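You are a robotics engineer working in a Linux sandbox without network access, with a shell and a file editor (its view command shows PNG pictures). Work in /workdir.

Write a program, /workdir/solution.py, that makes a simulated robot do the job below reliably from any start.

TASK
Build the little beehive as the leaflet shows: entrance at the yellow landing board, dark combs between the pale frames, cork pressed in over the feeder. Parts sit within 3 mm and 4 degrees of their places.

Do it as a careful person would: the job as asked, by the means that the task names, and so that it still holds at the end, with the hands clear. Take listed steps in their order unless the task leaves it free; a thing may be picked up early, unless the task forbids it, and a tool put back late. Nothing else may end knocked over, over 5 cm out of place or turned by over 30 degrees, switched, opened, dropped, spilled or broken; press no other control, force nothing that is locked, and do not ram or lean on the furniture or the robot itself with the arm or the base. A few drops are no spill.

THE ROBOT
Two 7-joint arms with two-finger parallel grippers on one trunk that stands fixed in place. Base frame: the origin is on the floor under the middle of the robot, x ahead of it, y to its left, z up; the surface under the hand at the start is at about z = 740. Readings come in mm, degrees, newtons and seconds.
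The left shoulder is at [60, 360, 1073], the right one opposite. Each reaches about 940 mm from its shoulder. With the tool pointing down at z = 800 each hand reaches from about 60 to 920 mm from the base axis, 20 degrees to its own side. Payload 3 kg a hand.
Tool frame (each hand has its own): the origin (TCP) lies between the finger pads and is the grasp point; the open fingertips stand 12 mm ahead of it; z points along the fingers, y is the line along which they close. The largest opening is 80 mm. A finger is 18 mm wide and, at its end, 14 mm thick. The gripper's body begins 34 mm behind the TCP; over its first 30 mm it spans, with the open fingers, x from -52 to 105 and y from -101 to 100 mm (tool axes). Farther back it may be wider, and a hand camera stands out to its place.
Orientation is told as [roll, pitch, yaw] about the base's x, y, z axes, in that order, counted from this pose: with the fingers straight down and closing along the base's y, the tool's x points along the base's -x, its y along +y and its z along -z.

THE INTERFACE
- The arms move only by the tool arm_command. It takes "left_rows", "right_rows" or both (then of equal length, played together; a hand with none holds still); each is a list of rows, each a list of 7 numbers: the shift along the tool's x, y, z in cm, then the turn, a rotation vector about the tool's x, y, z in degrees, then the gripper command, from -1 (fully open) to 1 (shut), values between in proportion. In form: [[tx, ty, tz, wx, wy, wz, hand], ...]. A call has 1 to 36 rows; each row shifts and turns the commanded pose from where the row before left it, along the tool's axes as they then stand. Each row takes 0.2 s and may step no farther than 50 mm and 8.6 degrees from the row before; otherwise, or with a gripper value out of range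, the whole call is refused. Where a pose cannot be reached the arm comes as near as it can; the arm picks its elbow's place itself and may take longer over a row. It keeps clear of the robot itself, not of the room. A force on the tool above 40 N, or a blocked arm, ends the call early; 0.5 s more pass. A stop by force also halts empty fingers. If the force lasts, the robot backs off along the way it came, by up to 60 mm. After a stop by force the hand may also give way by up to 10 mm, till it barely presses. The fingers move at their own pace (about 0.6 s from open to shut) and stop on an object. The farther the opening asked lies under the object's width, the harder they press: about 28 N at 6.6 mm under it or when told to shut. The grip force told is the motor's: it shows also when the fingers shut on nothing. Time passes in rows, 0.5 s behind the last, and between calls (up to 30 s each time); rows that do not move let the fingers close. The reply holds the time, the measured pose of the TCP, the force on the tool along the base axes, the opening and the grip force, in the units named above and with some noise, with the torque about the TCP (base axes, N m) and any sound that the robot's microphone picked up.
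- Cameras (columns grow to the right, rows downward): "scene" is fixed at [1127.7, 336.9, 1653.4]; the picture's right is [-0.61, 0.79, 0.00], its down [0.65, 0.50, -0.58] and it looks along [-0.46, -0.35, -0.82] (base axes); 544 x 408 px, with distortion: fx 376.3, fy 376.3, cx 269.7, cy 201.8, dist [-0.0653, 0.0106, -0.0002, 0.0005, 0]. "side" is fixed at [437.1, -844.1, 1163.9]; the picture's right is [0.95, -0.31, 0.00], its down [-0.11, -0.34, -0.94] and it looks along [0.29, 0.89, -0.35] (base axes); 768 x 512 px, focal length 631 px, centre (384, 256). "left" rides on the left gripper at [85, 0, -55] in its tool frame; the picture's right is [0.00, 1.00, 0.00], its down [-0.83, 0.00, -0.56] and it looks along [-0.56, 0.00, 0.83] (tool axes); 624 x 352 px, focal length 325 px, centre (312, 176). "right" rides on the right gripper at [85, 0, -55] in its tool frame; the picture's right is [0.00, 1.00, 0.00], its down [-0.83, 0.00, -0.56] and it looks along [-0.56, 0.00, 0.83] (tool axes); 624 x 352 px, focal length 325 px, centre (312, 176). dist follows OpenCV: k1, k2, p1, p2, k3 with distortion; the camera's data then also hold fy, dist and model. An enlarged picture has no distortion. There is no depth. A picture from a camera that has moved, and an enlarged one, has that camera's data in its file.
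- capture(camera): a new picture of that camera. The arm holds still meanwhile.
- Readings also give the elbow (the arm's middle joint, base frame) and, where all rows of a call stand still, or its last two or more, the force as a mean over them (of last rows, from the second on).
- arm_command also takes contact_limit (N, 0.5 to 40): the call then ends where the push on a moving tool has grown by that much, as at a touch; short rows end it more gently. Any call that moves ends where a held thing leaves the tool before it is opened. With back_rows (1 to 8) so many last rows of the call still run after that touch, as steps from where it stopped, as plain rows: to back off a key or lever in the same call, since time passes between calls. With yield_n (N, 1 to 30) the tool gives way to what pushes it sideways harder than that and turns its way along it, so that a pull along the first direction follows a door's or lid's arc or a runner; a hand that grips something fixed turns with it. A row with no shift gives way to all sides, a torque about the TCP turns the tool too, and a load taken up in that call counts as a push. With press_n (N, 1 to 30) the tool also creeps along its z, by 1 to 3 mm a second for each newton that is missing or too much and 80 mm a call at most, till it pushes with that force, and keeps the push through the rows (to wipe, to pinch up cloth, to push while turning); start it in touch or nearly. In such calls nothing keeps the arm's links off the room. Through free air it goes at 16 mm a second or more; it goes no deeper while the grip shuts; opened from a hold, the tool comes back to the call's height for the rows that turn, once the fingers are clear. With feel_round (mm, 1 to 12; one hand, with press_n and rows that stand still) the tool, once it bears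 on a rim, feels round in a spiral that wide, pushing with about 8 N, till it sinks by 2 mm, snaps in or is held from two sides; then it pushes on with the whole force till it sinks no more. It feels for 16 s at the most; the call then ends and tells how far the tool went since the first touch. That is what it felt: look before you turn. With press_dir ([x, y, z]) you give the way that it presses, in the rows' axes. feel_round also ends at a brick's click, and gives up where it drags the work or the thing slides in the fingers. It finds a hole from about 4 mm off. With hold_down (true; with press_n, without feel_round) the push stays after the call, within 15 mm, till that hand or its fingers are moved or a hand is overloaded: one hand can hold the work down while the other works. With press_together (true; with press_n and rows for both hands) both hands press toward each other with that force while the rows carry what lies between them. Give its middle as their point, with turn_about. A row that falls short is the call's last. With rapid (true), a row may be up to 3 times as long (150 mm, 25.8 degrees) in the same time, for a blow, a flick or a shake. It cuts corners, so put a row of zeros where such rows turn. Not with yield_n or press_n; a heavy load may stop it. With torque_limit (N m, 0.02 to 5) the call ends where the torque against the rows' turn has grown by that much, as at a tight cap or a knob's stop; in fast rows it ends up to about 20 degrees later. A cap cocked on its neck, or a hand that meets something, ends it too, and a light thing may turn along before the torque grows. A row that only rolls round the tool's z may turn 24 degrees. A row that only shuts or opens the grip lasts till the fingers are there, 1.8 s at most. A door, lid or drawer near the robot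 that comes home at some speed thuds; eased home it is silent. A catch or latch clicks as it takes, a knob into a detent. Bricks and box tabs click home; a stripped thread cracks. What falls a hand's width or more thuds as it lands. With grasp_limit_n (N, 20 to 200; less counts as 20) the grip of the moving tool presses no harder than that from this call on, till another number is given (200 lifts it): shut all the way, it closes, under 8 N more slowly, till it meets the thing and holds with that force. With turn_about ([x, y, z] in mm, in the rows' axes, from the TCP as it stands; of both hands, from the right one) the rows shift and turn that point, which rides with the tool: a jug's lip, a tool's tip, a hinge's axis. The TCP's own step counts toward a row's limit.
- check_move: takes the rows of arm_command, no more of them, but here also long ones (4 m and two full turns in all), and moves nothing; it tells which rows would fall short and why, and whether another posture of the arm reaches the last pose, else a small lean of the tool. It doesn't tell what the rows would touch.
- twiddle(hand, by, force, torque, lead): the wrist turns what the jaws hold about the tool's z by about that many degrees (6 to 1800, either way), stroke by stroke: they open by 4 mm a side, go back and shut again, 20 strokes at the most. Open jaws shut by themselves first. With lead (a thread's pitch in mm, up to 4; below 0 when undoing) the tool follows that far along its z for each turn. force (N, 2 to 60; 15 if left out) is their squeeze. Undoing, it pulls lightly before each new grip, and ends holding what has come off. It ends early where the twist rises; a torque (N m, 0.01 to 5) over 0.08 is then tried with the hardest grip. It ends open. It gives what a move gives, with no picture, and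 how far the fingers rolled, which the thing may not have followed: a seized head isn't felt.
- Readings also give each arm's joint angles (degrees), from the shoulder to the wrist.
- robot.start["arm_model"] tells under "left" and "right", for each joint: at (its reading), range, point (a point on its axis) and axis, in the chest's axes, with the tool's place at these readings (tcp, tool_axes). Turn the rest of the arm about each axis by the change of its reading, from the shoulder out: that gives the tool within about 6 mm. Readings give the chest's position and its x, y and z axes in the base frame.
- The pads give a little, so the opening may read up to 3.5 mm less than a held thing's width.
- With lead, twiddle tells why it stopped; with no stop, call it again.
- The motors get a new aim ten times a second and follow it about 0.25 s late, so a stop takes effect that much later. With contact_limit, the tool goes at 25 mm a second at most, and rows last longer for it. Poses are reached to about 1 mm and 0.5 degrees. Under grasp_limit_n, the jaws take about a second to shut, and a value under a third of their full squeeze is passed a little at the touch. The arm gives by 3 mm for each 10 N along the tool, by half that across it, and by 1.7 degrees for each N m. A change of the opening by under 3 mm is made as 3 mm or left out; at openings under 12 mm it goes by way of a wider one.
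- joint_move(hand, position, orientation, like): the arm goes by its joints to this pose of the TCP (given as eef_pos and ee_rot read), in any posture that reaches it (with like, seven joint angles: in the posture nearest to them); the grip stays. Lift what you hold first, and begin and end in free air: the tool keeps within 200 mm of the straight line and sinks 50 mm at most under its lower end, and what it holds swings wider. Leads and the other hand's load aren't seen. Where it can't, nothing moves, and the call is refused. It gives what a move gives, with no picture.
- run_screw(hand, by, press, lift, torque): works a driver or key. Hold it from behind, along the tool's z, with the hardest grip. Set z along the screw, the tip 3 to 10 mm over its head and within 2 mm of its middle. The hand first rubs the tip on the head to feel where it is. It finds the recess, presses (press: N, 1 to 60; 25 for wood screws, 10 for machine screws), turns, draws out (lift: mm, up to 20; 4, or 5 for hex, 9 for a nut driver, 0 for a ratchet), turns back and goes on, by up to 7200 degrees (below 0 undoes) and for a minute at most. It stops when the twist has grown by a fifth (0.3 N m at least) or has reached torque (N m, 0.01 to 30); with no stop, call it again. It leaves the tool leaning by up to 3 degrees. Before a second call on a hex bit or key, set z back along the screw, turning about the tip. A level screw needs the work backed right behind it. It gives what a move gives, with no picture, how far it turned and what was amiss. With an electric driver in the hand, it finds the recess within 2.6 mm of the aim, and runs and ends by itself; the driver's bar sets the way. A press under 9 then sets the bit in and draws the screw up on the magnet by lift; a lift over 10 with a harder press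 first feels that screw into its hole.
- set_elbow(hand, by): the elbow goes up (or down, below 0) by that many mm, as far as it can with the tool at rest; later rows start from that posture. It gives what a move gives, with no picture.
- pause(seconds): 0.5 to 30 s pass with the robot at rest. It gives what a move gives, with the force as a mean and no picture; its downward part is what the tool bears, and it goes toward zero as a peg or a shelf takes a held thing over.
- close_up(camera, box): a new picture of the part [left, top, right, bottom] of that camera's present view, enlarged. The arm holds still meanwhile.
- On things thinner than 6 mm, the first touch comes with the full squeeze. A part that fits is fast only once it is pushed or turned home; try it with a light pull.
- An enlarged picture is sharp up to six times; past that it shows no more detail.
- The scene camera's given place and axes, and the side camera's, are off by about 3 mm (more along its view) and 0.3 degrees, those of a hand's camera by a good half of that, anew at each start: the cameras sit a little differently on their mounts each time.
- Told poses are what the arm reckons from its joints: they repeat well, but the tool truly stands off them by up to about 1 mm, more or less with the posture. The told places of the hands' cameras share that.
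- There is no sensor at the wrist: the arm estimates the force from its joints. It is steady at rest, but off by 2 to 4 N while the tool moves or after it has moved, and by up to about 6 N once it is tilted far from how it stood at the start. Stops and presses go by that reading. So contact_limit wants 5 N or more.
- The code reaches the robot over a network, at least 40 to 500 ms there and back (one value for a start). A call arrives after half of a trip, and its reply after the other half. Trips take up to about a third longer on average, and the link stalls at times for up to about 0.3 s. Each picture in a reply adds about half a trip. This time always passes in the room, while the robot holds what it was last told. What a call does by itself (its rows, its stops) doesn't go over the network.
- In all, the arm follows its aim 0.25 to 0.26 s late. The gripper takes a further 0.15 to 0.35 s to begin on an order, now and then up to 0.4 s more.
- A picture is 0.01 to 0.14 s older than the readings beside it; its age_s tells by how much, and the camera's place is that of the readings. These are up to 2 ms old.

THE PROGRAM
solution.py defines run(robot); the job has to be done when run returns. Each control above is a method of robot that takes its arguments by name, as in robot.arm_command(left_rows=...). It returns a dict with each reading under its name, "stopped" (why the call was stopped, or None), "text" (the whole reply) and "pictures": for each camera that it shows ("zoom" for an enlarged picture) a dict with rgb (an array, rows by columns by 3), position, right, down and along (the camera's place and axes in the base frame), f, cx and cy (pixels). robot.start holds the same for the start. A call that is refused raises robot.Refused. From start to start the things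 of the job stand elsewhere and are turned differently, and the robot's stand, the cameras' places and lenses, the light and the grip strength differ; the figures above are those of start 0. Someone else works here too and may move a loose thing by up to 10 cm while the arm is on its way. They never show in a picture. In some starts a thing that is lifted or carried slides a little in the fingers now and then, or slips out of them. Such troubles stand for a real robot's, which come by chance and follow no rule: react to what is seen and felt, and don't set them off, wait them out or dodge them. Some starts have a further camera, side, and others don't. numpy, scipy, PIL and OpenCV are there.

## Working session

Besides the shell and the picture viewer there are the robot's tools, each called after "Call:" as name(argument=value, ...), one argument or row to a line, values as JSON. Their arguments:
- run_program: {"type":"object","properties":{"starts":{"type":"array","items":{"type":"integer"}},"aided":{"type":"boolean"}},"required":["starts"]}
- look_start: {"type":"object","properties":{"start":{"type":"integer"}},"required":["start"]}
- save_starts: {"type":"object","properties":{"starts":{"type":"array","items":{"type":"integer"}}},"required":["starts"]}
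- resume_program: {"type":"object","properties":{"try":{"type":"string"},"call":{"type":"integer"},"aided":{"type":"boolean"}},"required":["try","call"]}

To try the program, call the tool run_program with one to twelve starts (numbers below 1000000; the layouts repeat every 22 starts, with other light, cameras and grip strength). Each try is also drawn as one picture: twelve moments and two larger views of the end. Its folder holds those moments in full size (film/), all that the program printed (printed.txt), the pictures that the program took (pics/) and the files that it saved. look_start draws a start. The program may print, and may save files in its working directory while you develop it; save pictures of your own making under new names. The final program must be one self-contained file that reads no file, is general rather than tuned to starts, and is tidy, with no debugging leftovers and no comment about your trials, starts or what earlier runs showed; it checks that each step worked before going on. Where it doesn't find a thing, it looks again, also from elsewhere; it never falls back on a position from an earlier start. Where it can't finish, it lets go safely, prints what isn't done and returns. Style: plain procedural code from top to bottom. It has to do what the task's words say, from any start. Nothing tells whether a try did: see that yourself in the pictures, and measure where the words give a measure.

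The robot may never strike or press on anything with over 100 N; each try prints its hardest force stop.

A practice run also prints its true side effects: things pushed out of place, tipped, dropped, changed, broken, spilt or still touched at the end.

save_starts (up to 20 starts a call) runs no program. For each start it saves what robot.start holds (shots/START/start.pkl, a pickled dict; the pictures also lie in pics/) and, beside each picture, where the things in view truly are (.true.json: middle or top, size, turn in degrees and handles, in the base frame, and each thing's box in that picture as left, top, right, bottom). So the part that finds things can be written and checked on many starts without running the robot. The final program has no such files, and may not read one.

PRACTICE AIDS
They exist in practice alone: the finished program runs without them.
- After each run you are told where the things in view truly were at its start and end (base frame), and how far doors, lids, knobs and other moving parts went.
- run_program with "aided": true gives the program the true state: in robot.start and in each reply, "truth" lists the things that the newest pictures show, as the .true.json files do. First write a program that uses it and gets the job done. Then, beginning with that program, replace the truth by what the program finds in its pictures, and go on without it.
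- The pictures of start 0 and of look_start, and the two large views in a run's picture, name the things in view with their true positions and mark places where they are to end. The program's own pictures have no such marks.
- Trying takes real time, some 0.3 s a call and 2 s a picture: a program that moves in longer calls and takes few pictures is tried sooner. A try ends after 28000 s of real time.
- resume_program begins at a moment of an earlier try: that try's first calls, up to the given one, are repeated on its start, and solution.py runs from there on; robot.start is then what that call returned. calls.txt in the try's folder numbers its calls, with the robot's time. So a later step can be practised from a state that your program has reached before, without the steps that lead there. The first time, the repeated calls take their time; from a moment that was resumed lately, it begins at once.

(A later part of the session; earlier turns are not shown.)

```bash
cd /workdir && cat src/1_head.py src/2_shapes.py
```

```text
"""Builds the little beehive: walls, frames, inner cover, cork and roof, in the leaflet's order.

Parts are found by matching their edges and colours in the hand cameras' pictures. The hive
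floor is first drawn near enough for an upright hand to reach all of it.
Lengths are in mm and angles in degrees; poses are 4 x 4 matrices in the base frame.
"""
import cv2
import numpy as np
from numpy.linalg import inv, norm
from scipy.spatial.transform import Rotation

TABLE = 740.0
TABLE_X, TABLE_Y = (530.0, 1280.0), (-700.0, 700.0)


# ---------------------------------------------------------------- poses

def pose(place=(0, 0, 0), roll=0.0, pitch=0.0, yaw=0.0):
    T = np.eye(4)
    T[:3, :3] = Rotation.from_euler("xyz", [roll, pitch, yaw], degrees=True).as_matrix()
    T[:3, 3] = place
    return T


def shift(x=0.0, y=0.0, z=0.0):
    return pose((x, y, z))


def shifts(steps):
    return twist(np.concatenate([steps, np.zeros_like(steps)], -1))


def turns(rotations):
    return twist(np.concatenate([np.zeros_like(rotations), rotations], -1))


def twist(step):
    """The pose(s) given by a shift and a rotation vector."""
    step = np.asarray(step, float)
    T = np.tile(np.eye(4), step.shape[:-1] + (1, 1))
    T[..., :3, :3] = Rotation.from_rotvec(step[..., 3:].reshape(-1, 3), degrees=True).as_matrix().reshape(*T.shape[:-2], 3, 3)
    T[..., :3, 3] = step[..., :3]
    return T


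def untwist(T):
    return np.r_[T[:3, 3], Rotation.from_matrix(T[:3, :3]).as_rotvec(degrees=True)]


def apart(A, B):
    """The distance and the angle between two poses."""
    step = untwist(inv(A) @ B)
    return norm(step[:3]), norm(step[3:])


def apply(T, points):
    return np.asarray(points, float) @ np.swapaxes(T[..., :3, :3], -1, -2) + (
        T[..., None, :3, 3] if T.ndim > 2 else T[:3, 3])


def heading(T):
    """How far a pose is turned about the vertical."""
    return np.degrees(np.arctan2(T[..., 1, 0] - T[..., 0, 1], T[..., 0, 0] + T[..., 1, 1]))


def angle_of(cosine):
    return np.degrees(np.arccos(np.clip(cosine, -1, 1)))


def wrap(angle, middle=0.0):
    return (angle - middle + 180) % 360 - 180 + middle


def grid(*axes):
    return np.stack(np.meshgrid(*axes, indexing="ij"), -1).reshape(-1, len(axes)).astype(float)


# ---------------------------------------------------------------- the parts' shapes

# Colours as log(red / green), log(blue / green), log(green), each channel raised by 20.
BLUE, YELLOW, GREEN = (-0.25, 0.10, 5.18), (0.17, -0.75, 5.25), (-0.24, -0.20, 4.93)
ORANGE, PALE, WHITE = (0.30, -0.44, 5.00), (0.13, -0.28, 5.33), (0.01, -0.04, 5.52)
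TAN, CORK, BROWN = (0.13, -0.30, 5.12), (0.23, -0.36, 5.11), (0.36, -0.31, 4.54)
LEMON, SHADED_BLUE = (0.13, -0.70, 5.40), (-0.27, 0.10, 4.90)
MUSTARD, CREAM, HONEY, GREY = (0.18, -0.85, 5.12), (0.05, -0.09, 5.34), (0.46, -0.72, 4.25), (0.0, -0.03, 4.50)


def prism(outline, low, high, axis=2):
    """An outline drawn out along an axis: its edges (top, bottom, sides) and bounding planes."""
    rings = np.zeros((2, len(outline), 3))
    rings[:, :, [k for k in range(3) if k != axis]] = outline
    rings[:, :, axis] = [[low], [high]]
    after = np.roll(rings, -1, axis=1)
    way = np.eye(3)[axis]
    normals = np.cross(after[0] - rings[0], way)
    normals /= norm(normals, axis=1, keepdims=True)
    normals *= np.sign(((rings[0] - rings[0].mean(0)) * normals).sum(1))[:, None]
    planes = np.r_[np.c_[normals, (normals * rings[0]).sum(1)], [[*way, high], [*-way, -low]]]
    return {"top": np.stack([rings[1], after[1]], 1), "bottom": np.stack([rings[0], after[0]], 1),
            "sides": np.stack([rings[0], rings[1]], 1), "planes": planes}


def box(x, y, z):
    return prism([(x[0], y[0]), (x[1], y[0]), (x[1], y[1]), (x[0], y[1])], min(z), max(z))


def both(half):
    return -half, half


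def ring(radius, x=0.0, sides=20):
    angles = np.arange(sides) * 2 * np.pi / sides
    return np.c_[x + radius * np.cos(angles), radius * np.sin(angles)]


def all_edges(pieces):
    return [piece[kind] for piece in pieces for kind in ("top", "bottom", "sides")]


def spots(colour, xs, ys, zs):
    return [(point, colour) for point in grid(xs, ys, zs)]


def patch(colour, normal, xs, ys, zs):
    return [(*point, *normal, *colour) for point in grid(xs, ys, zs)]


def faces(colour, xs, y, zs):
    return patch(colour, (0, 1, 0), xs, [y], zs) + patch(colour, (0, -1, 0), xs, [-y], zs)


def shape(edges, solids, coloured, skin=()):
    """Points along the edges with their directions, the convex solids, and spots of known colour.

    The first spots show on a part that waits upright; the skin's lie all round it, and have normals.
    """
    points, ways = [], []
    for a, b in np.concatenate(edges):
        count = max(1, round(0.8 * norm(b - a) ** 0.72))
        points += [a + (b - a) * (k + 0.5) / count for k in range(count)]
        ways += [(b - a) / norm(b - a)] * count
    corners = [solid["sides"].reshape(-1, 3) for solid in solids]
    return {"points": np.array(points), "ways": np.array(ways),
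            "solids": [solid["planes"] for solid in solids], "corners": corners,
            "bounds": np.array([np.concatenate(corners).min(0), np.concatenate(corners).max(0)]),
            "spots": np.array([spot for spot, _ in coloured]),
            "colours": np.array([colour for _, colour in coloured]), "skin": np.array(skin)}


def floor_shape():
    """Origin under the middle of the box, x away from the landing board."""
    solids = [box(both(107), both(77), (9.5, 19)), box((-145, -107), both(45), (10.5, 18.5))]
    edges = all_edges(solids)
    post = np.array([(0, 0), (24, 0), (24, 5.9), (18, 5.9), (18, 16.1), (24, 16.1),
                     (24, 24), (16.1, 24), (16.1, 18), (5.9, 18), (5.9, 24), (0, 24)])
    cores = np.array([[(0, 18), (0, 18)], [(0, 24), (0, 5.9)], [(0, 5.9), (0, 24)], [(16.1, 24), (16.1, 24)]])
    for sx, sy in grid((-1, 1), (-1, 1)):
        outline = prism(((107, 77) - post) * (sx, sy), 19, 125)
        edges += [outline["top"], outline["sides"]]
        solids += [box(sx * (107 - x), sy * (77 - y), (0, 125)) for x, y in cores]
    return shape(edges, solids, spots(YELLOW, [-126], [0, -32, 32], [18.5])
                 + spots(ORANGE, [-98, 98], [-68, 68], [125]) + spots(ORANGE, [-70, 0, 70], [-50, 50], [19]))


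def long_wall_shape():
    """Origin in the middle of the top edge, as for all walls and frames; the rail is on the +y side."""
    solids = [box(both(88.5), both(4.5), (-105, 0)), box(both(81.6), (4.5, 11.5), (-31, -19))]
    for k in range(6):
        a, b = max(-81.6, (k - 3) * 32 + 8.7), min(81.6, (k - 2) * 32 - 8.7)
        solids.append(prism([(a, -19), (b, -19), (b, -12), (b - 3, -9), (a + 3, -9), (a, -12)], 4.5, 11.5, 1))
    return shape(all_edges(solids), solids, spots(BLUE, [0, -82, -55, -28, 28, 55, 82], [0], [0])
                 + spots(TAN, [-48, -16, 16, 48], [8.5], [-9]) + spots(SHADED_BLUE, [-64, -22, 22, 64], [-4.5], [-22]),
                 faces(SHADED_BLUE, [-85, -42, 0, 42, 85], 4.5, [-3.5, -55, -101.5])
                 + patch(TAN, (0, 1, 0), [-70, -16, 16, 70], [11.5], [-24])
                 + patch(SHADED_BLUE, (0, -1, 0), [-70, -16, 16, 70], [-4.5], [-24]))


def entrance_wall_shape():
    outline = [(-58.5, 0), (58.5, 0), (58.5, -105), (22, -105), (22, -96), (-22, -96), (-22, -105), (-58.5, -105)]
    solids = [box(both(58.5), both(4.5), (-96, 0))] + [box((22 * s, 58.5 * s), both(4.5), (-105, -96)) for s in (-1, 1)]
    return shape(all_edges([prism(outline, -4.5, 4.5, 1)]), solids, spots(YELLOW, [0, -53, -35, -18, 18, 35, 53], [0], [0]),
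                 faces(MUSTARD, [-55, -27, 27, 55], 4.5, [-3.5, -52, -101.5]) + faces(MUSTARD, [0], 4.5, [-3.5, -92]))


def vent_wall_shape():
    solids = [box(both(58.5), both(4.5), (-105, 0))]
    grille = [prism([(-x, -46 - z), (x, -46 - z), (x, z - 46), (-x, z - 46)], -4.5, 4.5, 1) for x, z in ((30, 18), (27, 15))]
    return shape(all_edges(solids) + [piece[face] for piece in grille for face in ("top", "bottom")], solids,
                 spots(BLUE, [0, -53, -35, -18, 18, 35, 53], [0], [0]),
                 faces(SHADED_BLUE, [-55, 0, 55], 4.5, [-3.5, -70, -101.5]) + faces(SHADED_BLUE, both(55), 4.5, [-40])
                 + faces(GREY, both(22), 4.5, [-35, -57]))


def frame_shape(label, filling, half_depth):
    solids = [box(both(60.5), both(8), (-10, 0)), box((44, 50), both(7.8), (-89, -10)),
              box((-50, -44), both(7.8), (-89, -10)), box(both(44), both(7.8), (-89, -83))]
    edges = all_edges(solids) + [box(both(20), both(6), (-1, 0))["top"]]
    return shape(edges, solids + [box(both(44), both(half_depth), (-83, -10))],
                 spots(label, [0, -14, -7, 7, 14], [0], [0]) + spots(PALE, [-54, -40, -27, 27, 40, 54], [0], [0]),
                 faces(filling, [-39, 0, 39], half_depth, [-16, -47, -78]) + faces(PALE, [-56, 0, 56], 8, [-5])
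                 + faces(PALE, both(47), 7.8, [-86]) + patch(label, (0, 0, 1), [-12, 0, 12], [0], [0]))


def feeder_shape():
    solids = [box((20, 60.5), both(8), (-10, 0)), box((-60.5, -20), both(8), (-10, 0)),
              box(both(49.5), both(12), (-89, -10)),
              box(both(24), (8, 11.6), (-10, 0)), box(both(24), (-11.6, -8), (-10, 0))]
    return shape(all_edges(solids), solids, spots(WHITE, [40, 54, 27, -27, -40, -54], [0], [0]),
                 faces(CREAM, [-46, 0, 46], 12, [-14, -50, -84]) + faces(CREAM, both(57), 8, [-5])
                 + patch(WHITE, (0, 0, 1), [-54, -30, 30, 54], [0], [0]))


def cover_shape():
    """Origin under the middle, x toward the hole."""
    plate, plug = box(both(107), both(77), (6, 12)), box(both(82), both(60), (0, 6))
    neck, knob, crown = prism(ring(9), 12, 21), prism(ring(13), 21, 32), prism(ring(11), 32, 34)
    edges = all_edges([plate]) + [knob["top"], knob["bottom"], prism(ring(9.5, 64), 0, 12)["top"]]
    return shape(edges, [plate, plug, neck, knob, crown], spots(BROWN, [0], [0], [34])
                 + spots(PALE, [-98, -35, 35, 98], [-68, 68], [12]) + spots(PALE, [-64], [0, -4, 4], [12]),
                 patch(PALE, (0, 0, 1), [-103, -35, 35, 103], [-73, 0, 73], [12]) + patch(BROWN, (0, 0, 1), both(4), [0], [34])
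                 + patch(PALE, (0, 0, -1), [-103, -35, 35, 103], [-73, 0, 73], [6]))


def cork_shape():
    head, shaft = prism(ring(15), 12.3, 24), prism(ring(9), 0, 12.3)
    around = [(*way * radius, z, *way, 0, *CORK) for way in ring(1, sides=8) for radius, z in ((15, 18), (9, 4))]
    return shape([head["top"], head["bottom"], shaft["bottom"]], [head, shaft], spots(CORK, [0, -8, 8], [0, -8, 8], [25]),
                 patch(CORK, (0, 0, 1), both(9), both(9), [24.5]) + patch(CORK, (0, 0, -1), both(5), both(5), [0]) + around)


def roof_shape():
    """Origin under the middle, level with the skirt's lower edge, x along the ridge."""
    solids = [box(both(123.5), both(8), (63, 81)),
              prism([(-86.2, 0), (86.2, 0), (86.2, 35.5), (0, 61), (-86.2, 35.5)], -116.4, 116.4, 0)]
    solids += [prism([(0, 64.8), (s * 95, 36.9), (s * 95, 33), (0, 61)], -124, 124, 0) for s in (-1, 1)]
    slopes = [spot for s in (-1, 1) for y in (30, 90)
              for spot in patch(GREEN, (0, 0.28 * s, 0.96), [-119, 0, 119], [s * y], [64.8 - 0.294 * y])]
    return shape(all_edges(solids), solids, spots(ORANGE, [0, -112, 112], [0], [81])
                 + spots(GREEN, [-112, 0, 112], [-84, 84], [40]), slopes + patch(ORANGE, (0, 0, 1), [-118, 0, 118], [0], [81]))


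def stand_shape(width, length):
    solids = [box(both(width / 2), both(length / 2), (0, 27))]
    return shape(all_edges(solids), solids, [])


SHAPES = {"floor": floor_shape(), "long wall": long_wall_shape(), "entrance wall": entrance_wall_shape(),
          "vent wall": vent_wall_shape(), "feeder": feeder_shape(), "comb": frame_shape(BROWN, HONEY, 6),
          "pale frame": frame_shape(LEMON, LEMON, 2), "cover": cover_shape(), "cork": cork_shape(),
          "roof": roof_shape(), "wall stand": stand_shape(110, 200), "frame stand": stand_shape(80, 244)}
STANDS = ["wall stand", "frame stand"]

# How high over the table each part's origin is while the part waits (walls and frames in their stands).
WAITING = {"floor": 0, "cover": 0, "cork": 0, "roof": 0, "long wall": 115, "entrance wall": 115,
           "vent wall": 115, "feeder": 99, "comb": 99, "pale frame": 99}


def kind(name):
    return name.rstrip("12 ")


def shape_of(name):
    return SHAPES[kind(name)]


def hidden(points, eye, solids):
    """Which of the points lie in or behind one of the solids, seen from the eye."""
    covered = np.zeros(len(points), bool)
    for planes in solids:
        out_point = points @ planes[:, :3].T - planes[:, 3] + 0.15
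        out_eye = planes[:, :3] @ eye - planes[:, 3] + 0.15
        cut = out_point / np.where(out_point == out_eye, 1e-9, out_point - out_eye)
        enter = np.where(out_point > 0, np.where(out_eye > 0, 2, cut), 0).max(1)
        leave = np.where((out_point <= 0) & (out_eye > 0), cut, 1).min(1)
        covered |= enter < leave
    return covered


def hand_solids(opening):
    """Fingers, gripper and wrist, in the tool's axes."""
    half = opening / 2 + 0.5
    fingers = [box(both(x), (s * half, s * (half + y)), z) for s in (-1, 1)
               for x, y, z in ((10, 14.5, (-9, 13)), (12, 28, (-36, -9)))]
    return [solid["planes"] for solid in fingers + [box(both(32), both(103), (-115, -34)), box(both(48), both(48), (-340, -115))]]


CAMERA_SOLIDS = [box((68, 106), both(18), (-88, -50))["planes"], box((30, 80), both(8), (-112, -66))["planes"]]
```

```bash
cd /workdir && cat src/3_vision.py
```

```text
# ---------------------------------------------------------------- seeing

places = {}   # part -> its pose, as last seen
built = {}    # part in the hive -> its pose in the floor's axes
astray = set()    # parts that have fallen or jammed, and may lie anyhow
hands = {}    # side -> what is known of that hand

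ON_TABLE = np.array([20, 20, 0.15, 0.03, 0.03, 10])    # how far a fit may move a part, in the part's axes
IN_STAND = np.array([20, 20, 0.3, 0.5, 0.1, 10])
LOOSE = np.array([20, 20, 20, 10, 10, 10])
HIVE = np.array([10, 10, 0.5, 0.08, 0.08, 5])
MOUNT_DOUBT = np.array([2, 2, 4, 0.25, 0.25, 0.25])    # how far off a camera may be, in its own axes
EYE_DOUBT = np.array([0.5, 0.5, 0.8, 0.08, 0.08, 0.08])    # the same, once it has been calibrated


def view_of(picture, side):
    """A hand camera's picture, made ready for matching."""
    told = np.eye(4)
    axes = np.c_[picture["right"], picture["down"], picture["along"]]
    told[:3, :3], told[:3, 3] = Rotation.from_matrix(axes).as_matrix(), picture["position"]
    image = np.log(cv2.GaussianBlur(picture["rgb"].astype(np.float32), (0, 0), 0.7) + 20)
    dx, dy = (cv2.Sobel(image, -1, *order, scale=1 / 8) for order in ((1, 0), (0, 1)))
    slopes = np.array([norm(dx * np.cos(a) + dy * np.sin(a), axis=2) for a in np.arange(8) * np.pi / 8])
    lines = np.clip((slopes - np.roll(slopes, 4, 0) - 0.008) / 0.04, 0, 1).astype(np.float32)
    blockers = [(hand["tool"], hand_solids(hand["opening"]) + CAMERA_SOLIDS * (other != side))
                for other, hand in hands.items()]
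    return {"side": side, "told": told, "offset": hands[side]["mount"], "blockers": blockers,
            "f": picture["f"], "centre": np.array([picture["cx"], picture["cy"]]) - 0.5,
            "image": image, "lines": np.array([cv2.GaussianBlur(line, (0, 0), 1.3) for line in lines]),
            "colours": np.dstack([image[..., 0] - image[..., 1], image[..., 2] - image[..., 1], image[..., 1]])}


def camera(view):
    return view["told"] @ twist(view["offset"])


def pixels(view, points):
    """Where points given in the camera's axes show."""
    return view["centre"] + view["f"] * points[..., :2] / np.maximum(points[..., 2:], 1)


def nearest_pixels(view, at):
    """Rows and columns at these picture positions, and whether they lie in the picture."""
    rows, columns = view["image"].shape[:2]
    inside = (at[..., 0] > 3) & (at[..., 0] < columns - 4) & (at[..., 1] > 3) & (at[..., 1] < rows - 4)
    at = np.where(inside[..., None], at + 0.5, 0).astype(int)
    return at[..., 1], at[..., 0], inside


def in_sight(view, name, T, points):
    """Which of a part's points the camera sees, with the part at T."""
    eye = camera(view)
    seen = nearest_pixels(view, pixels(view, apply(inv(eye) @ T, points)))[2]
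    blockers = [(T, shape_of(name)["solids"]), *view["blockers"]]
    blockers += [(place, shape_of(other)["solids"]) for other, place in places.items() if other != name]
    for place, solids in blockers:
        back = inv(place)
        seen[seen] = ~hidden(apply(back @ T, points[seen]), (back @ eye)[:3, 3], solids)
    return seen


def likeness(seen, colours, shading=0.22):
    spread = np.hypot((0.05, 0.05, shading), np.multiply(colours, (0.1, 0.13, 0)))
    return 1 / (1 + ((((seen - colours) / spread) ** 2).sum(-1) / 4) ** 2)


def colour_match(view, points, colours):
    rows, columns, inside = nearest_pixels(view, pixels(view, points))
    return np.where(inside, likeness(view["colours"][rows, columns], colours), 0.3)


def edge_match(view, poses, points, ways):
    """For each pose, how well edges run through the points in the given ways."""
    poses = inv(camera(view)) @ poses
    at = pixels(view, apply(poses, points))
    along = pixels(view, apply(poses, points + ways)) - at
    across = np.round(np.arctan2(along[..., 0], -along[..., 1]) * 8 / np.pi).astype(int) % 8
    rows, columns, inside = nearest_pixels(view, at)
    return np.where(inside, view["lines"][across, rows, columns], 0.2).mean(-1)


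def best_match(name, views, T, poses):
    """Of the poses near T, the one whose edges agree best with the pictures."""
    model, scores = shape_of(name), np.zeros(len(poses))
    for view in views:
        seen = np.flatnonzero(in_sight(view, name, T, model["points"]))
        some = seen[::max(1, len(seen) // 100)]
        if len(some):
            scores += len(seen) * edge_match(view, poses, model["points"][some], model["ways"][some])
    return poses[scores.argmax()]


def find_edges(view, name, T, reach):
    """For a part's edge points in sight: the nearest edge in the picture, within about reach pixels (more if near)."""
    model = shape_of(name)
    seen = in_sight(view, name, T, model["points"])
    points, to_camera = model["points"][seen], inv(camera(view)) @ T
    if len(points) == 0:
        return points, np.zeros((0, 2)), np.zeros((0, 2)), np.zeros(0)
    at = pixels(view, apply(to_camera, points))
    along = pixels(view, apply(to_camera, points + model["ways"][seen])) - at
    along /= norm(along, axis=1, keepdims=True) + 1e-9
    across = along[:, ::-1] * (1, -1)
    reach = reach * np.clip(view["f"] / apply(to_camera, points)[:, 2:] / 2, 1, 2.5)
    steps = np.arange(-int(reach.max()) - 3, int(reach.max()) + 4)
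    profile = 0
    for k in range(-2, 3):
        line = ((at + k * along)[:, None] + steps[:, None] * across[:, None]).astype(np.float32)
        profile += cv2.remap(view["image"], line, None, cv2.INTER_LINEAR, borderMode=cv2.BORDER_REPLICATE) / 5
    slope = norm(profile[:, 2:] - profile[:, :-2], axis=2)
    before, here, after = slope[:, :-2], slope[:, 1:-1], slope[:, 2:]
    merit = ((here >= before) & (here > after)) * np.minimum(here, 0.3) * np.exp(-(steps[2:-2] / reach) ** 2)
    best = np.arange(len(points)), merit.argmax(1)
    offset = steps[2:-2][best[1]] + (0.5 * (before - after) / np.minimum(before - 2 * here + after, -1e-6))[best]
    found = merit[best] > 0
    weight = np.clip((here[best] - 0.03) / 0.1, 0, 1) * found
    return points, at + (offset * found)[:, None] * across, across, weight


def edge_misses(view, T, edges):
    """By how many pixels a part at T misses the edges found for it, and the pixels to a millimetre there.

    Also gives how these misses change with a twist of the part and with one of the camera.
    """
    points, at, across, _ = edges
    to_camera = inv(camera(view)) @ T
    seen = apply(to_camera, points)
    scale = view["f"] / seen[:, 2]
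    pull = scale[:, None] * np.c_[across, -(across * seen[:, :2]).sum(1) / seen[:, 2]]
    own = pull @ to_camera[:3, :3]
    return (((pixels(view, seen) - at) * across).sum(1), scale,
            np.c_[own, np.radians(np.cross(points, own))], -np.c_[pull, np.radians(np.cross(seen, pull))])


def edge_share(name, T, views):
    """The share of a part's edge points in sight that lie on edges of the pictures."""
    hits = []
    for view in views:
        edges = find_edges(view, name, T, 2)
        miss, scale, _, _ = edge_misses(view, T, edges)
        hits += list((edges[3] > 0.1) & (abs(miss) < np.hypot(0.85, 0.45 * scale)))
    return float(np.mean(hits)) if len(hits) >= 12 else 0.0


def fit_together(views, parts, reaches, eye_doubts=None):
    """Lays the edges of parts on those of the pictures, and gives the parts' poses.

    A part is given by its name, its likeliest pose, the doubt about that and the pose to begin from.
    The cameras named in eye_doubts are fitted along with the parts.
    """
    sides = list(eye_doubts or {})
    offsets = {view["side"]: view["offset"] for view in views}
    state = np.array([untwist(inv(likely) @ start) for _, likely, _, start in parts]
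                     + [offsets[side] - hands[side]["mount"] for side in sides])
    stiffness = 1 / np.ravel([doubt for _, _, doubt, _ in parts] + [eye_doubts[side] for side in sides]) ** 2
    for reach in reaches:
        blocks = []
        for view in views:
            for k, (name, likely, _, _) in enumerate(parts):
                T = likely @ twist(state[k])
                edges = find_edges(view, name, T, reach)
                miss, scale, by_part, by_eye = edge_misses(view, T, edges)
                slopes = np.zeros((len(miss), *state.shape))
                slopes[:, k] = by_part
                if view["side"] in sides:
                    slopes[:, len(parts) + sides.index(view["side"])] = by_eye
                blocks.append((miss, edges[3] / (1.5 + scale ** 2 / 2), np.hypot(reach / 3, 0.25 * scale) * np.clip(scale / 2, 1, reach / 1.5),
                               slopes.reshape(len(miss), state.size)))
        miss, weight, spread, slopes = (np.concatenate(column) for column in zip(*blocks))
        step = np.zeros(state.size)
        for _ in range(6):
            trust = weight / (1 + ((miss + slopes @ step) / spread) ** 2) ** 2
            step = np.linalg.solve(slopes.T @ (trust[:, None] * slopes) + np.diag(stiffness),
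                                   -slopes.T @ (trust * miss) - stiffness * state.ravel())
        state += step.reshape(state.shape)
        for view in views:
            if view["side"] in sides:
                view["offset"] = hands[view["side"]]["mount"] + state[len(parts) + sides.index(view["side"])]
    return [likely @ twist(moved) for (_, likely, _, _), moved in zip(parts, state)]


def fit(name, likely, views, doubt, reaches=(7, 5, 3.5, 2.5, 2, 1.5, 1.5), start=None):
    """The pose of one part, and the share of its edges that are matched."""
    T, = fit_together(views, [(name, likely, doubt, likely if start is None else start)], reaches)
    return T, edge_share(name, T, views)


def track(name, likely, views, doubt, others, start=None):
    """Fits a part that may have gone to one of the other poses."""
    here = fit(name, likely, views, doubt, (4, 3, 2.5, 2, 1.5), start)
    there = fit(name, likely, views, doubt, (4, 3, 2.5, 2, 1.5), best_match(name, views, here[0], others))
    return there if there[1] > here[1] + 0.04 else here


def colour_share(name, T, view):
    """How well the part's spots in sight have their colours."""
    model = shape_of(name)
    seen = in_sight(view, name, T, model["spots"])
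    if not seen.any():
        return 0.5
    return colour_match(view, apply(inv(camera(view)) @ T, model["spots"][seen]), model["colours"][seen]).mean()


def taken(name, T):
    """Whether another part is known to be where this one would be."""
    middle = apply(T, shape_of(name)["bounds"].mean(0))
    return any((planes[:, :3] @ apply(inv(place), middle) - planes[:, 3]).max() < 4
               for other, place in places.items() if other != name for planes in shape_of(other)["solids"])


def search(name, view, rest, doubt, near=None):
    """Looks all over a picture for a part that rests as in the pose rest, but anywhere and turned anyhow."""
    model = shape_of(name)
    overhead = apply(inv(rest), (0, 0, 5000))
    on_top = ~np.any([hidden(model["spots"], eye, model["solids"])
                      for eye in apply(inv(rest), grid(both(600), both(600), [5000]))], axis=0)
    marks, colours = apply(rest, model["spots"][on_top]), model["colours"][on_top]
    outline = np.flatnonzero(~hidden(model["points"], overhead, model["solids"]))
    outline = outline[apply(rest, model["points"][outline])[:, 2] > marks[:, 2].min() - 3]
    outline = outline[::max(1, len(outline) // 120)]
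    to_camera = inv(camera(view))

    anchors = grid(np.arange(TABLE_X[0], 1000, 2.5), np.arange(*TABLE_Y, 2.5), [marks[0, 2]])
    if near is not None:
        anchors = anchors[norm(anchors[:, :2] - near[:2, 3], axis=1) < 280]
    anchors = anchors[colour_match(view, apply(to_camera, anchors), colours[0]) > 0.4]
    anchors = anchors[::max(1, round(len(anchors) / 5000))]
    if len(anchors) == 0:
        return None, 0.0
    span = norm(marks[:, :2] - marks[0, :2], axis=1).max()
    poses, scores = [], []
    for yaw in np.arange(0, 360, 360 / round(span * 1.3)):
        turn = pose(yaw=yaw)
        origins = anchors - apply(turn, marks[0])
        score = colour_match(view, apply(to_camera, origins[:, None] + apply(turn, marks)), colours).mean(1)
        best = np.argsort(-score)[:600]
        poses.append(twist(np.c_[origins[best], np.zeros((len(best), 3))]) @ turn @ rest)
        scores.append(score[best])
    poses, scores = np.concatenate(poses), np.concatenate(scores)
    best = np.argsort(-scores)[:12000]
    poses = poses[best]
    scores = scores[best] * edge_match(view, poses, model["points"][outline], model["ways"][outline])

    found, merit, fits = None, 0.0, 0
    while fits < 5 and scores.max() > 0.1:
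        guess = poses[scores.argmax()]
        like = norm(poses[:, :3, 3] - guess[:3, 3], axis=1) < 8
        if span > 30:
            like &= (poses[:, :3, :3] * guess[:3, :3]).sum((1, 2)) > 2.9
        scores[like] = 0
        if not taken(name, guess):
            fits += 1
            T, share = fit(name, guess, [view], doubt)
            share *= colour_share(name, T, view) ** 0.7
            if share > merit and not taken(name, T):
                found, merit = T, share
    return found, merit


def blocks(ignore):
    """The corners of each convex piece of the known parts."""
    return [apply(place, corners) for name, place in places.items() if name not in ignore
            for corners in shape_of(name)["corners"]]


def map_cells(points):
    return np.clip((points[..., :2] - (300, -800)) / 2 + 0.5, 0, (549, 799)).astype(np.int32)


def relief(ignore, margin):
    """A map of how high the table and the known parts stand, each widened by the margin."""
    chart = np.zeros((800, 550), np.float32)
    for block in sorted([grid(TABLE_X, TABLE_Y, [TABLE])] + blocks(ignore), key=lambda block: block[:, 2].max()):
        cv2.fillConvexPoly(chart, cv2.convexHull(map_cells(block)), float(block[:, 2].max()))
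    return cv2.dilate(chart, cv2.getStructuringElement(cv2.MORPH_ELLIPSE, (margin + 1, margin + 1)))


def height_over(chart, points):
    cells = map_cells(points)
    return points[..., 2] - chart[cells[..., 1], cells[..., 0]]


NEUTRAL = 0.42      # a colour match that speaks neither for a part nor against it


def skin_charts(name, view):
    """For each spot of a part's skin: how much each pixel speaks for it. Known parts may hide it, or mimic it."""
    screened = np.zeros(view["image"].shape[:2], np.uint8)
    for block in blocks([name]):
        outline = pixels(view, apply(inv(camera(view)), block)).clip(-3000, 3000)
        cv2.fillConvexPoly(screened, cv2.convexHull(outline.round().astype(np.int32)), 1)
    colours, which = np.unique(shape_of(name)["skin"][:, 6:], axis=0, return_inverse=True)
    charts = np.array([likeness(view["colours"], colour, 0.3) for colour in colours])
    return np.where(screened, NEUTRAL - 0.08 + 0.35 * charts, charts), which.ravel()


def skin_match(name, views, charts, ground, poses):
    """For each pose, how much of the part's colours shows there, and how much of its skin faces the cameras."""
    points, normals = shape_of(name)["skin"][:, :3], shape_of(name)["skin"][:, 3:6]
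    free = height_over(ground, apply(poses, points)) > -5
    matched, facing = 0, 1e-6
    for view, (chart, which) in zip(views, charts):
        eyes = np.einsum("nij,ni->nj", poses[:, :3, :3], camera(view)[:3, 3] - poses[:, :3, 3])
        areas = np.maximum(0, eyes @ normals.T - (points * normals).sum(1)) / norm(eyes, axis=1, keepdims=True)
        rows, columns, inside = nearest_pixels(view, pixels(view, apply(inv(camera(view)) @ poses, points)))
        matched += (areas * free * np.where(inside, chart[which, rows, columns], NEUTRAL)).mean(1)
        facing += areas.mean(1)
    return matched * free.mean(1), facing


def climb(rate, poses, centre, sizes, dice):
    """Improves each pose by random steps of the given sizes. Gives the poses and their rates, the best first."""
    for size in sizes:
        steps = dice.normal(size=(len(poses), 14, 6)) * size * dice.choice([0.3, 1], (len(poses), 14, 6))
        steps[:, 0] = 0
        tried = poses[:, None] @ shift(*centre) @ twist(steps) @ shift(*-centre)
        rates = rate(tried.reshape(-1, 4, 4)).reshape(len(poses), -1)
        poses = tried[np.arange(len(poses)), rates.argmax(1)]
    order = np.argsort(-rates.max(1))
    return poses[order], rates.max(1)[order]


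def distinct(poses, centre, count, distance, angle):
    """The first few of the poses that differ from each other."""
    kept = []
    for T in poses:
        if len(kept) < count and not any(norm(apply(T, centre) - apply(K, centre)) < distance and apart(T, K)[1] <= angle
                                         for K in kept):
            kept.append(T)
    return kept


def overlap(name, T):
    """The share of a part's edge points that lie well within the table or other parts."""
    points = apply(T, shape_of(name)["points"])
    return np.mean((gap(points, [name, *STANDS]) < -2) | (points[:, 2] < TABLE - 2.5))


def search_loose(name, views, guesses):
    """Looks in several pictures for a part that may lie anywhere and anyhow. Gives its pose and the match's merit."""
    dice = np.random.default_rng(0)
    bounds = shape_of(name)["bounds"]
    centre, size = bounds.mean(0), np.ptp(bounds, axis=0)
    charts, ground = [skin_charts(name, view) for view in views], relief([name, *STANDS], 4)

    def rate(poses):
        matched, facing = skin_match(name, views, charts, ground, poses)
        return matched - NEUTRAL * facing

    seeds = grid(np.arange(TABLE_X[0], 1100, 7), np.arange(*TABLE_Y, 7), np.arange(TABLE + 8, TABLE + 200, 9))
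    seeds = seeds[height_over(ground, seeds) > 0]
    chance = 1
    for view, (chart, _) in zip(views, charts):
        rows, columns, inside = nearest_pixels(view, pixels(view, apply(inv(camera(view)), seeds)))
        chance = chance * np.where(inside, chart.max(0)[rows, columns], 0.2) ** 3
    seeds = seeds[dice.choice(len(seeds), 500, p=chance / chance.sum())]
    poses = shifts(seeds) @ turns(Rotation.random(len(seeds), dice).as_rotvec(degrees=True)) @ shift(*-centre)
    stride = np.r_[np.full(3, size.max() / 100), 1, 1, 1]
    poses, _ = climb(rate, poses, centre, np.outer([40, 40, 30, 30, 20, 20, 15, 15, 10, 10, 7, 5], stride), dice)

    quarter_turns = turns(Rotation.create_group("O").as_rotvec(degrees=True))
    alike = [shift(*centre) @ turn @ shift(*-centre) for turn in quarter_turns if abs(abs(turn[:3, :3]) @ size - size).max() < 35]
    poses = np.array([T @ turn for T in distinct(poses, centre, 5, 0.35 * size.max(), 180) for turn in alike] * 3)
    poses, _ = climb(rate, poses, centre, np.outer([8, 8, 5, 5, 4, 3, 3, 2, 2, 1], stride), dice)

    options = []
    for guess in [*guesses, *distinct(poses, centre, 14, 8, 15)]:
        T, share = fit(name, guess, views, LOOSE, (8, 6, 4, 3, 2, 1.5))
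        colour = np.divide(*skin_match(name, views, charts, ground, T[None]))[0]
        options.append((share * min(1, colour / 0.6) ** 0.5 * (1 - overlap(name, T)) ** 4, T))
        trace("option", T, share, colour, rate(T[None])[0], overlap(name, T), options[-1][0])
    merit, T = max(options, key=lambda option: option[0])
    return T, merit
```

```bash
cd /workdir && cat src/4_motion.py src/5_find.py
```

```text
# ---------------------------------------------------------------- moving

class Setback(Exception):
    """A step did not work out, and may be begun anew."""


class GiveUp(Exception):
    """The job cannot be finished."""


DOWN = np.diag([-1.0, 1.0, -1.0, 1.0])      # the tool with its fingers straight down
CAMERA = pose((85, 0, -55), pitch=-34) @ pose(yaw=90)       # a hand's camera, in the tool's axes
PICTURE, FOCAL = np.array([624, 352]), 325
SIGN = {"left": 1, "right": -1}
OTHER = {"left": "right", "right": "left"}
CLEAR_Z = TABLE + 240                       # at this height the tool, and what it carries, passes over everything
LONGEST = 716.0                             # the arm from shoulder to wrist, stretched as far as is sound


def shoulder(side):
    return np.array([60.0, 360.0 * SIGN[side], 1073.0])


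def stretch(side, T):
    """How far the wrist is from the shoulder with the tool at T."""
    fingers = T[..., :3, 2]
    way = T[..., :3, 3] - 207 * fingers - shoulder(side)
    along = (way * fingers).sum(-1)
    return np.hypot(along, norm(way - along[..., None] * fingers, axis=-1) - 88)


def drawn_in(side, T, limit=LONGEST - 4):
    """T, drawn toward the shoulder as far as is needed to reach it."""
    way = (shoulder(side) - T[:3, 3]) * (1, 1, 0)
    for back in range(0, 400, 2):
        nearer = shift(*way / norm(way) * back) @ T
        if stretch(side, nearer) <= limit:
            break
    return nearer


def direction(way):
    return np.degrees(np.arctan2(way[..., 1], way[..., 0]))


def bearing(side, T):
    return direction(T[..., :3, 3] - shoulder(side))


def wrist_turn(side, T):
    """How far the last joint stands from the middle of its range, about, with the tool at T."""
    return wrap(heading(T @ DOWN) - bearing(side, T) + 45 * SIGN[side])


def lean(T):
    return angle_of(-T[..., 2, 2])


def sideways(T):
    """Whether the tool leans so far that the arm needs another posture."""
    return lean(T) > 56


def effort(side, T):
    """How awkward tool poses are for the arm: more so near those that have failed, endlessly if out of its range."""
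    turn = abs(wrist_turn(side, T)) * ~sideways(T)
    askew = abs(wrap(direction(T[..., :3, 2]) - bearing(side, T @ shift(z=-207))))
    sound = (stretch(side, T) < LONGEST - 4) & (turn < 145) & (lean(T) < 100) & (~sideways(T) | (abs(askew - 63) < 37))
    cost = 0.4 * lean(T) + 0.6 * np.maximum(0, turn - 90) + 30 * sideways(T)
    for failed in hands[side]["failed"]:
        angle = angle_of(((T[..., :3, :3] * failed[:3, :3]).sum((-1, -2)) - 1) / 2)
        cost = cost + 150 * np.exp(-(norm(T[..., :3, 3] - failed[:3, 3], axis=-1) / 50) ** 2 - (angle / 35) ** 2)
    return np.where(sound, cost, np.inf)


def note(reply):
    """Takes over the readings of a reply."""
    for side, hand in hands.items():
        if side + "_eef_pos" in reply:
            hand["tool"] = pose(reply[side + "_eef_pos"], *reply[side + "_ee_rot"]) @ DOWN
            hand["opening"] = reply[side + "_gripper_width"]
            hand["force"] = np.array(reply[side + "_contact_force"])
            hand["joints"] = np.array(reply[side + "_joint angles"])
            hand["heard"] = reply.get("heard", "")
            if hand["holds"]:
                places[hand["holds"]] = hand["tool"] @ hand["held"]
    return reply


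def check_holds():
    for hand in hands.values():
        if hand["holds"] and hand["opening"] < 4:
            name, hand["holds"] = hand["holds"], None
            astray.add(name)
            raise Setback(f"the {name} slipped out of the fingers")


def rows_along(side, path):
    """The argument that takes a hand through the poses, one a row."""
    steps = [untwist(inv(A) @ B) for A, B in zip([hands[side]["aim"], *path], path)]
    return {side + "_rows": [[*map(float, step[:3] / 10), *map(float, step[3:]), hands[side]["grip"]] for step in steps]}


def follow(robot, side, path, **options):
    """Runs the tool through the poses. Tells whether it went through without a stop."""
    hand = hands[side]
    for first in range(0, len(path), 36):
        piece = path[first:first + 36]
        reply = note(robot.arm_command(**rows_along(side, piece), **options))
        hand["aim"] = piece[-1]
        distance, angle = apart(hand["aim"], hand["tool"])
        trace("follow", side, reply, len(piece))
        short = reply["stopped"] or angle > 2.5 or (distance > 6 and norm(hand["force"]) < 8)
        if short:
            hand["aim"] = hand["tool"]
        check_holds()
        if short:
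            return False
    return True


def line(A, B, step=40.0, turn=7.5):
    """Poses from A to B, at most step and turn apart, with a gentle start and end."""
    distance, angle = apart(A, B)
    count = max(distance / step, angle / turn, 1e-6)
    shares = np.ones(int(np.ceil(count)))
    if count > 1.5 and step > 12:
        shares = np.r_[0.3, 0.7, shares[1:], 0.7, 0.3]
    spin = untwist(inv(A) @ B)[3:]
    return [shift(*(B - A)[:3, 3] * s) @ A @ twist(np.r_[0, 0, 0, spin * s]) for s in np.cumsum(shares) / shares.sum()]


def move(robot, side, *stops, step=40.0, rest=1, **options):
    """Moves in straight lines through the stops and rests at the last. Tells whether it got there."""
    path = [hands[side]["aim"]]
    for T in stops:
        path += line(path[-1], T, step)
    return follow(robot, side, path[1:] + path[-1:] * rest, **options)


def raised(T, height):
    return shift(z=max(0.0, height - T[2, 3])) @ T


def swing(side, A, B):
    """Poses from A to B that turn the hand the way round that the wrist allows."""
    turn = wrist_turn(side, B) + bearing(side, B) - wrist_turn(side, A) - bearing(side, A)
    unturned = B.copy()
    unturned[:3, :3] = pose(yaw=-turn)[:3, :3] @ B[:3, :3]
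    distance, tilt = apart(A, unturned)
    count = int(np.ceil(max(distance / 42, (abs(turn) + tilt) / 8, 1e-6)))
    shares = np.r_[0.3, 0.7, np.ones(count - 1), 0.7, 0.3] if count > 1 else np.ones(1)
    spin, path = untwist(inv(A) @ unturned)[3:], []
    for s in np.cumsum(shares) / shares.sum():
        T = pose(yaw=turn * s) @ A @ twist(np.r_[0, 0, 0, spin * s])
        T[:3, 3] = A[:3, 3] + (B - A)[:3, 3] * s
        path.append(T)
    return path


def high_over(side, T):
    """A pose in free air over T, where the arm may change its posture."""
    if sideways(T):
        return drawn_in(side, raised(shift(max(0, 620 - T[0, 3])) @ T, CLEAR_Z + 70), LONGEST - 15)
    return drawn_in(side, raised(T, CLEAR_Z + 110), LONGEST - 15)


def rise(robot, side, height=CLEAR_Z, **options):
    start = hands[side]["aim"]
    if sideways(start):
        return move(robot, side, raised(start, TABLE + 150), high_over(side, start), **options)
    return move(robot, side, drawn_in(side, raised(start, height), LONGEST), **options)


def wound_up(side):
    return abs(hands[side]["joints"] - hands[side]["posture"])[[0, 2]].max() > 40


def change_posture(robot, side, goal):
    """Takes a hand high over the goal by the joints, in a posture as like the arm's first one as may be."""
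    hand, T = hands[side], high_over(side, goal)
    rise(robot, side, CLEAR_Z + 110, rest=0)
    turn = Rotation.from_matrix((T @ DOWN)[:3, :3]).as_euler("xyz", degrees=True)
    try:
        reply = note(robot.joint_move(hand=side, position=T[:3, 3].tolist(), orientation=turn.tolist(), like=hand["posture"]))
        hand["aim"] = hand["tool"] if reply["stopped"] else T
        trace("follow", side, reply, 0)
        trace("joints", hand["joints"])
        check_holds()
    except robot.Refused as refusal:
        trace("refused", refusal)


def travel(robot, side, goal, height=CLEAR_Z):
    """Goes up, over and down to the goal."""
    hand = hands[side]
    if sideways(hand["aim"]):
        change_posture(robot, side, drawn_in(side, pose((620, hand["aim"][1, 3], CLEAR_Z), yaw=-45 * SIGN[side]) @ DOWN))
        if wound_up(side):
            change_posture(robot, side, goal)
    if sideways(goal) or (wound_up(side) and not hand["holds"] and apart(hand["aim"], goal)[0] > 150):
        change_posture(robot, side, goal)
    start = hand["aim"]
    if sideways(start) != sideways(goal):
        raise Setback(f"the {side} arm found no posture for its way")
    if sideways(goal):
        path = line(start, shift(z=150) @ goal) + line(shift(z=150) @ goal, goal)
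    elif norm((goal - start)[:2, 3]) < 12 and apart(start, goal)[1] < 5:
        path = line(start, goal)
    else:
        up, over = drawn_in(side, raised(start, height), LONGEST), drawn_in(side, raised(goal, height), LONGEST)
        path = line(start, up) + swing(side, up, over) + line(over, goal)
    if max(lean(start), lean(goal)) > 10 and goal[2, 3] < CLEAR_Z:
        check_reach(robot, side, path[::-int(np.ceil(len(path) / 36))][::-1])
    if not follow(robot, side, path + [goal]):
        raise Setback(f"the {side} arm did not get where it was sent")
    hand["aim"] = hand["aim"] @ twist(0.3 * untwist(inv(hand["aim"]) @ hand["tool"]))


def check_reach(robot, side, path):
    text = robot.check_move(**rows_along(side, path))["text"]
    trace("reach", text)
    if "fall short" in text:
        raise Setback(f"the {side} arm would fall short")


def stand_back(robot, side):
    rest = pose((470, 520 * SIGN[side], 1130)) @ DOWN
    if apart(rest, hands[side]["aim"])[0] > 30:
        travel(robot, side, rest)


def set_opening(robot, side, width):
    hands[side]["grip"] = float(1 - width / 40)
    return follow(robot, side, [hands[side]["aim"]])


def look(robot, side):
    reply = note(robot.capture(camera=side))
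    check_holds()
    return view_of(reply["pictures"][side], side)


def look_closely(robot, side, points):
    """An enlarged picture that holds the points."""
    seen = apply(inv(hands[side]["tool"] @ CAMERA), points)
    at = PICTURE / 2 + FOCAL * seen[:, :2] / np.maximum(seen[:, 2:], 1)
    half = PICTURE / 2 * np.clip(((np.ptp(at, axis=0) + 20) / PICTURE).max(), 0.25, 1)
    centre = np.clip((at.min(0) + at.max(0)) / 2, half, PICTURE - half)
    frame = [int(round(edge)) for edge in (*centre - half, *centre + half)]
    return view_of(note(robot.close_up(camera=side, box=frame))["pictures"]["zoom"], side)


def viewpoint(side, target, distance, yaw, slant=25.0):
    """The tool pose from which the camera has the target in full view, slant degrees from straight down."""
    T = pose(target, pitch=25 - slant, yaw=yaw) @ DOWN
    return drawn_in(side, T @ shift(-85 + 0.42 * distance, 0, 55 - 0.91 * distance), LONGEST - 15)


def gap(points, ignore=()):
    """For each point, how far it is at least from the table's parts."""
    least = np.full(points.shape[:-1], 1000.0)
    for name, place in places.items():
        if name not in ignore:
            local = apply(inv(place), points.reshape(-1, 3))
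            for planes in shape_of(name)["solids"]:
                least = np.minimum(least, (local @ planes[:, :3].T - planes[:, 3]).max(1).reshape(least.shape))
    return least


def hand_points(opening):
    """Points on the fingers, the gripper's body, the camera and the wrist, in the tool's axes."""
    half = opening / 2
    return np.r_[grid([-9, 0, 9], [-half - 14, -half, half, half + 14], [12, 1, -10]), grid(both(11), both(half + 24), [-22]),
                 grid(np.linspace(-36, 36, 6), np.linspace(-104, 104, 15), [-31]),
                 grid(both(36), np.linspace(-104, 104, 9), [-64, -100]),
                 grid(np.linspace(-54, 108, 12), [-26, 0, 26], [-42, -90]),
                 grid(np.linspace(-70, 70, 5), np.linspace(-70, 70, 5), [-140, -190])]


# ---------------------------------------------------------------- finding the parts

LONG_WALLS = ["long wall 1", "long wall 2"]
WALLS = LONG_WALLS + ["entrance wall", "vent wall"]
FRAMES = ["feeder", "comb 1", "comb 2", "pale frame 1", "pale frame 2"]
SURE = 0.5      # share of matched edges at which a part counts as seen
waited = {}     # part -> where it stood when it was last taken


def doubt_of(name):
    return IN_STAND if WAITING[kind(name)] else ON_TABLE


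def middle(name):
    return apply(places[name], shape_of(name)["bounds"].mean(0))


def level(name):
    """Sets a waiting part's noted pose upright, at its waiting height."""
    places[name] = pose((*places[name][:2, 3], TABLE + WAITING[kind(name)]), yaw=heading(places[name]))


def find(name, view, near=None, least=SURE):
    """Searches a picture for a waiting part and notes its place."""
    T, merit = search(name, view, shift(z=TABLE + WAITING[kind(name)]), doubt_of(name), near)
    trace("find", name, T, merit)
    if merit > least:
        places[name] = T
    return merit > least


def survey(robot, side, names):
    """Looks over the hand's side of the table, from one place after another, till it has found the parts."""
    missing = list(names)
    for x, y, yaw in ((700, 170, 0), (700, 330, 0), (740, 0, -20), (700, 400, -80), (700, 100, -100), (700, 550, 0),
                      (820, 250, -40), (640, 200, 60)):
        travel(robot, side, viewpoint(side, (x, y * SIGN[side], TABLE + 70), 470, yaw * SIGN[side], 21))
        view = look(robot, side)
        missing = [name for name in missing if not find(name, view)]
        if not missing:
            return
    raise GiveUp("not found: " + ", ".join(missing))


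def note_stand(stand, names):
    """The stand lies under the row of parts that it holds."""
    centre = np.mean([places[name][:2, 3] for name in names], axis=0)
    places[stand] = pose((*centre, TABLE), yaw=heading(places[names[0]]))


def confirm(name, view):
    """Fits a waiting part near its noted place. Tells whether it is there."""
    level(name)
    nudges = grid(np.arange(-24, 24.1, 1.5), np.arange(-8, 8.1), [0], [0], [0], np.arange(-4, 4.1))
    T, share = track(name, places[name], [view], doubt_of(name), places[name] @ twist(nudges))
    colour = colour_share(name, T, view)
    trace("confirm", name, T, share, colour, places[name])
    there = share > SURE and share * colour ** 0.5 > 0.45
    if there:
        places[name] = T
    return there


def look_for(robot, side, name):
    """Looks from several sides for a waiting part that has left its noted place."""
    for yaw in (0, -90, 50):
        travel(robot, side, viewpoint(side, (*middle(name)[:2], TABLE + 60), 420, yaw * SIGN[side], 15))
        if find(name, look(robot, side), places[name], 0.65):
            return
    astray.add(name)
    raise Setback(f"the {name} does not stand near its place")


def see_again(robot, side, name):
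    """Checks that a waiting part is where it was; if not, finds it anew. Tells whether it was there."""
    view, was = look(robot, side), places[name]
    if confirm(name, view):
        return apart(was, places[name])[0] < 8
    if not find(name, view, was):
        look_for(robot, side, name)
    return False


def calibrate(robot, side, name, yaws):
    """Finds how the camera sits on the hand, from views of one part from several sides."""
    for _ in range(3):
        views = []
        for k, yaw in enumerate(yaws):
            travel(robot, side, viewpoint(side, middle(name), (300, 350)[k % 2], yaw * SIGN[side], (22, 36)[k % 2]))
            views.append(look(robot, side))
        if not confirm(name, views[-1]) and not find(name, views[-1], places[name]):
            survey(robot, side, [name])
            continue
        level(name)
        T, = fit_together(views, [(name, places[name], ON_TABLE, places[name])], (10, 8, 6, 4, 3, 2, 2, 1.5),
                          {side: MOUNT_DOUBT})
        shares = [edge_share(name, T, [view]) for view in views]
        trace("calibrate", side, name, T, views[0]["offset"], shares)
        if min(shares) > SURE:
            places[name] = T
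            hands[side].update(mount=views[0]["offset"], calibrated=True)
            return
    raise GiveUp(f"there is no steady view of the {name}")


def move_hive(T):
    places["floor"] = T
    for name, seat in built.items():
        places[name] = T @ seat


def in_hive(name):
    return inv(places["floor"]) @ places[name]


def see_hive(view):
    """Measures where the hive stands. Tells whether it is near its noted place."""
    level("floor")
    nudges = grid(np.arange(-15, 16, 1.0), np.arange(-15, 16, 1.0), [0], [0], [0], np.arange(-6, 7, 1))
    T, share = track("floor", places["floor"], [view], HIVE, places["floor"] @ twist(nudges))
    trace("hive", view["side"], T, share)
    move_hive(T if share > SURE else places["floor"])
    return share > SURE


def find_hive(view):
    """Searches widely for a hive that has been moved. Tells whether it was found."""
    was = places["floor"]
    turned = [best_match("floor", [view], was, was @ twist(grid(*[np.arange(-120, 121, 3)] * 2, [0], [0], [0], [yaw])))
              for yaw in range(-30, 31, 2)]
    move_hive(best_match("floor", [view], was, np.array(turned)))
    found = see_hive(view)
    if not found:
        move_hive(was)
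    return found


def off_seat(name, seat):
    """How far the part's farthest corner is from its place."""
    corners = grid(*shape_of(name)["bounds"].T) * ((0, 0, 1) if name == "cork" else 1)
    if name in WALLS + FRAMES:
        corners = corners[corners[:, 2] == corners[:, 2].max()]
    return norm(apply(in_hive(name), corners) - apply(seat, corners), axis=1).max()


def nearer_hand(side, point):
    """The hand that suits a point of the table: the given one, unless the point lies on the other's side."""
    return OTHER[side] if point[1] * SIGN[side] < -60 and hands[OTHER[side]]["calibrated"] else side


def locate(robot, side, name, seats=()):
    """Finds a part wherever and however it lies, first near its noted place. Gives the hand that suits it."""
    guesses = [places[name], waited.get(name, places[name]), *(places["floor"] @ seat for seat in seats[:2])]
    last = np.clip(middle(name)[:2], (600, -600), (900, 600))
    further = sorted(grid([650, 880], [-500, -170, 170, 500]), key=lambda target: norm(target - last))
    targets, best = [last, *further], 0
    while targets:
        target = targets.pop(0)
        side = nearer_hand(side, target)
        stand_back(robot, OTHER[side])
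        hands[side]["grip"], views = -1.0, []
        for yaw, slant in ((-130, 28), (-50, 14), (35, 36)):
            travel(robot, side, viewpoint(side, (*target, TABLE + 40), 400, yaw * SIGN[side], slant))
            views.append(look(robot, side))
        if built and norm(target - places["floor"][:2, 3]) < 200:
            see_hive(views[1])
        T, merit = search_loose(name, views, guesses)
        trace("locate", name, T, merit, views)
        found = apply(T, shape_of(name)["bounds"].mean(0))
        well_seen = norm(found[:2] - target) < 110
        if merit > 0.5 and well_seen:
            places[name] = T
            return nearer_hand(side, found)
        if merit > max(0.3, best + 0.02):
            targets.insert(0, found[:2])
            guesses, best = [T, *guesses], merit
    raise GiveUp(f"the {name} is not to be found")
```

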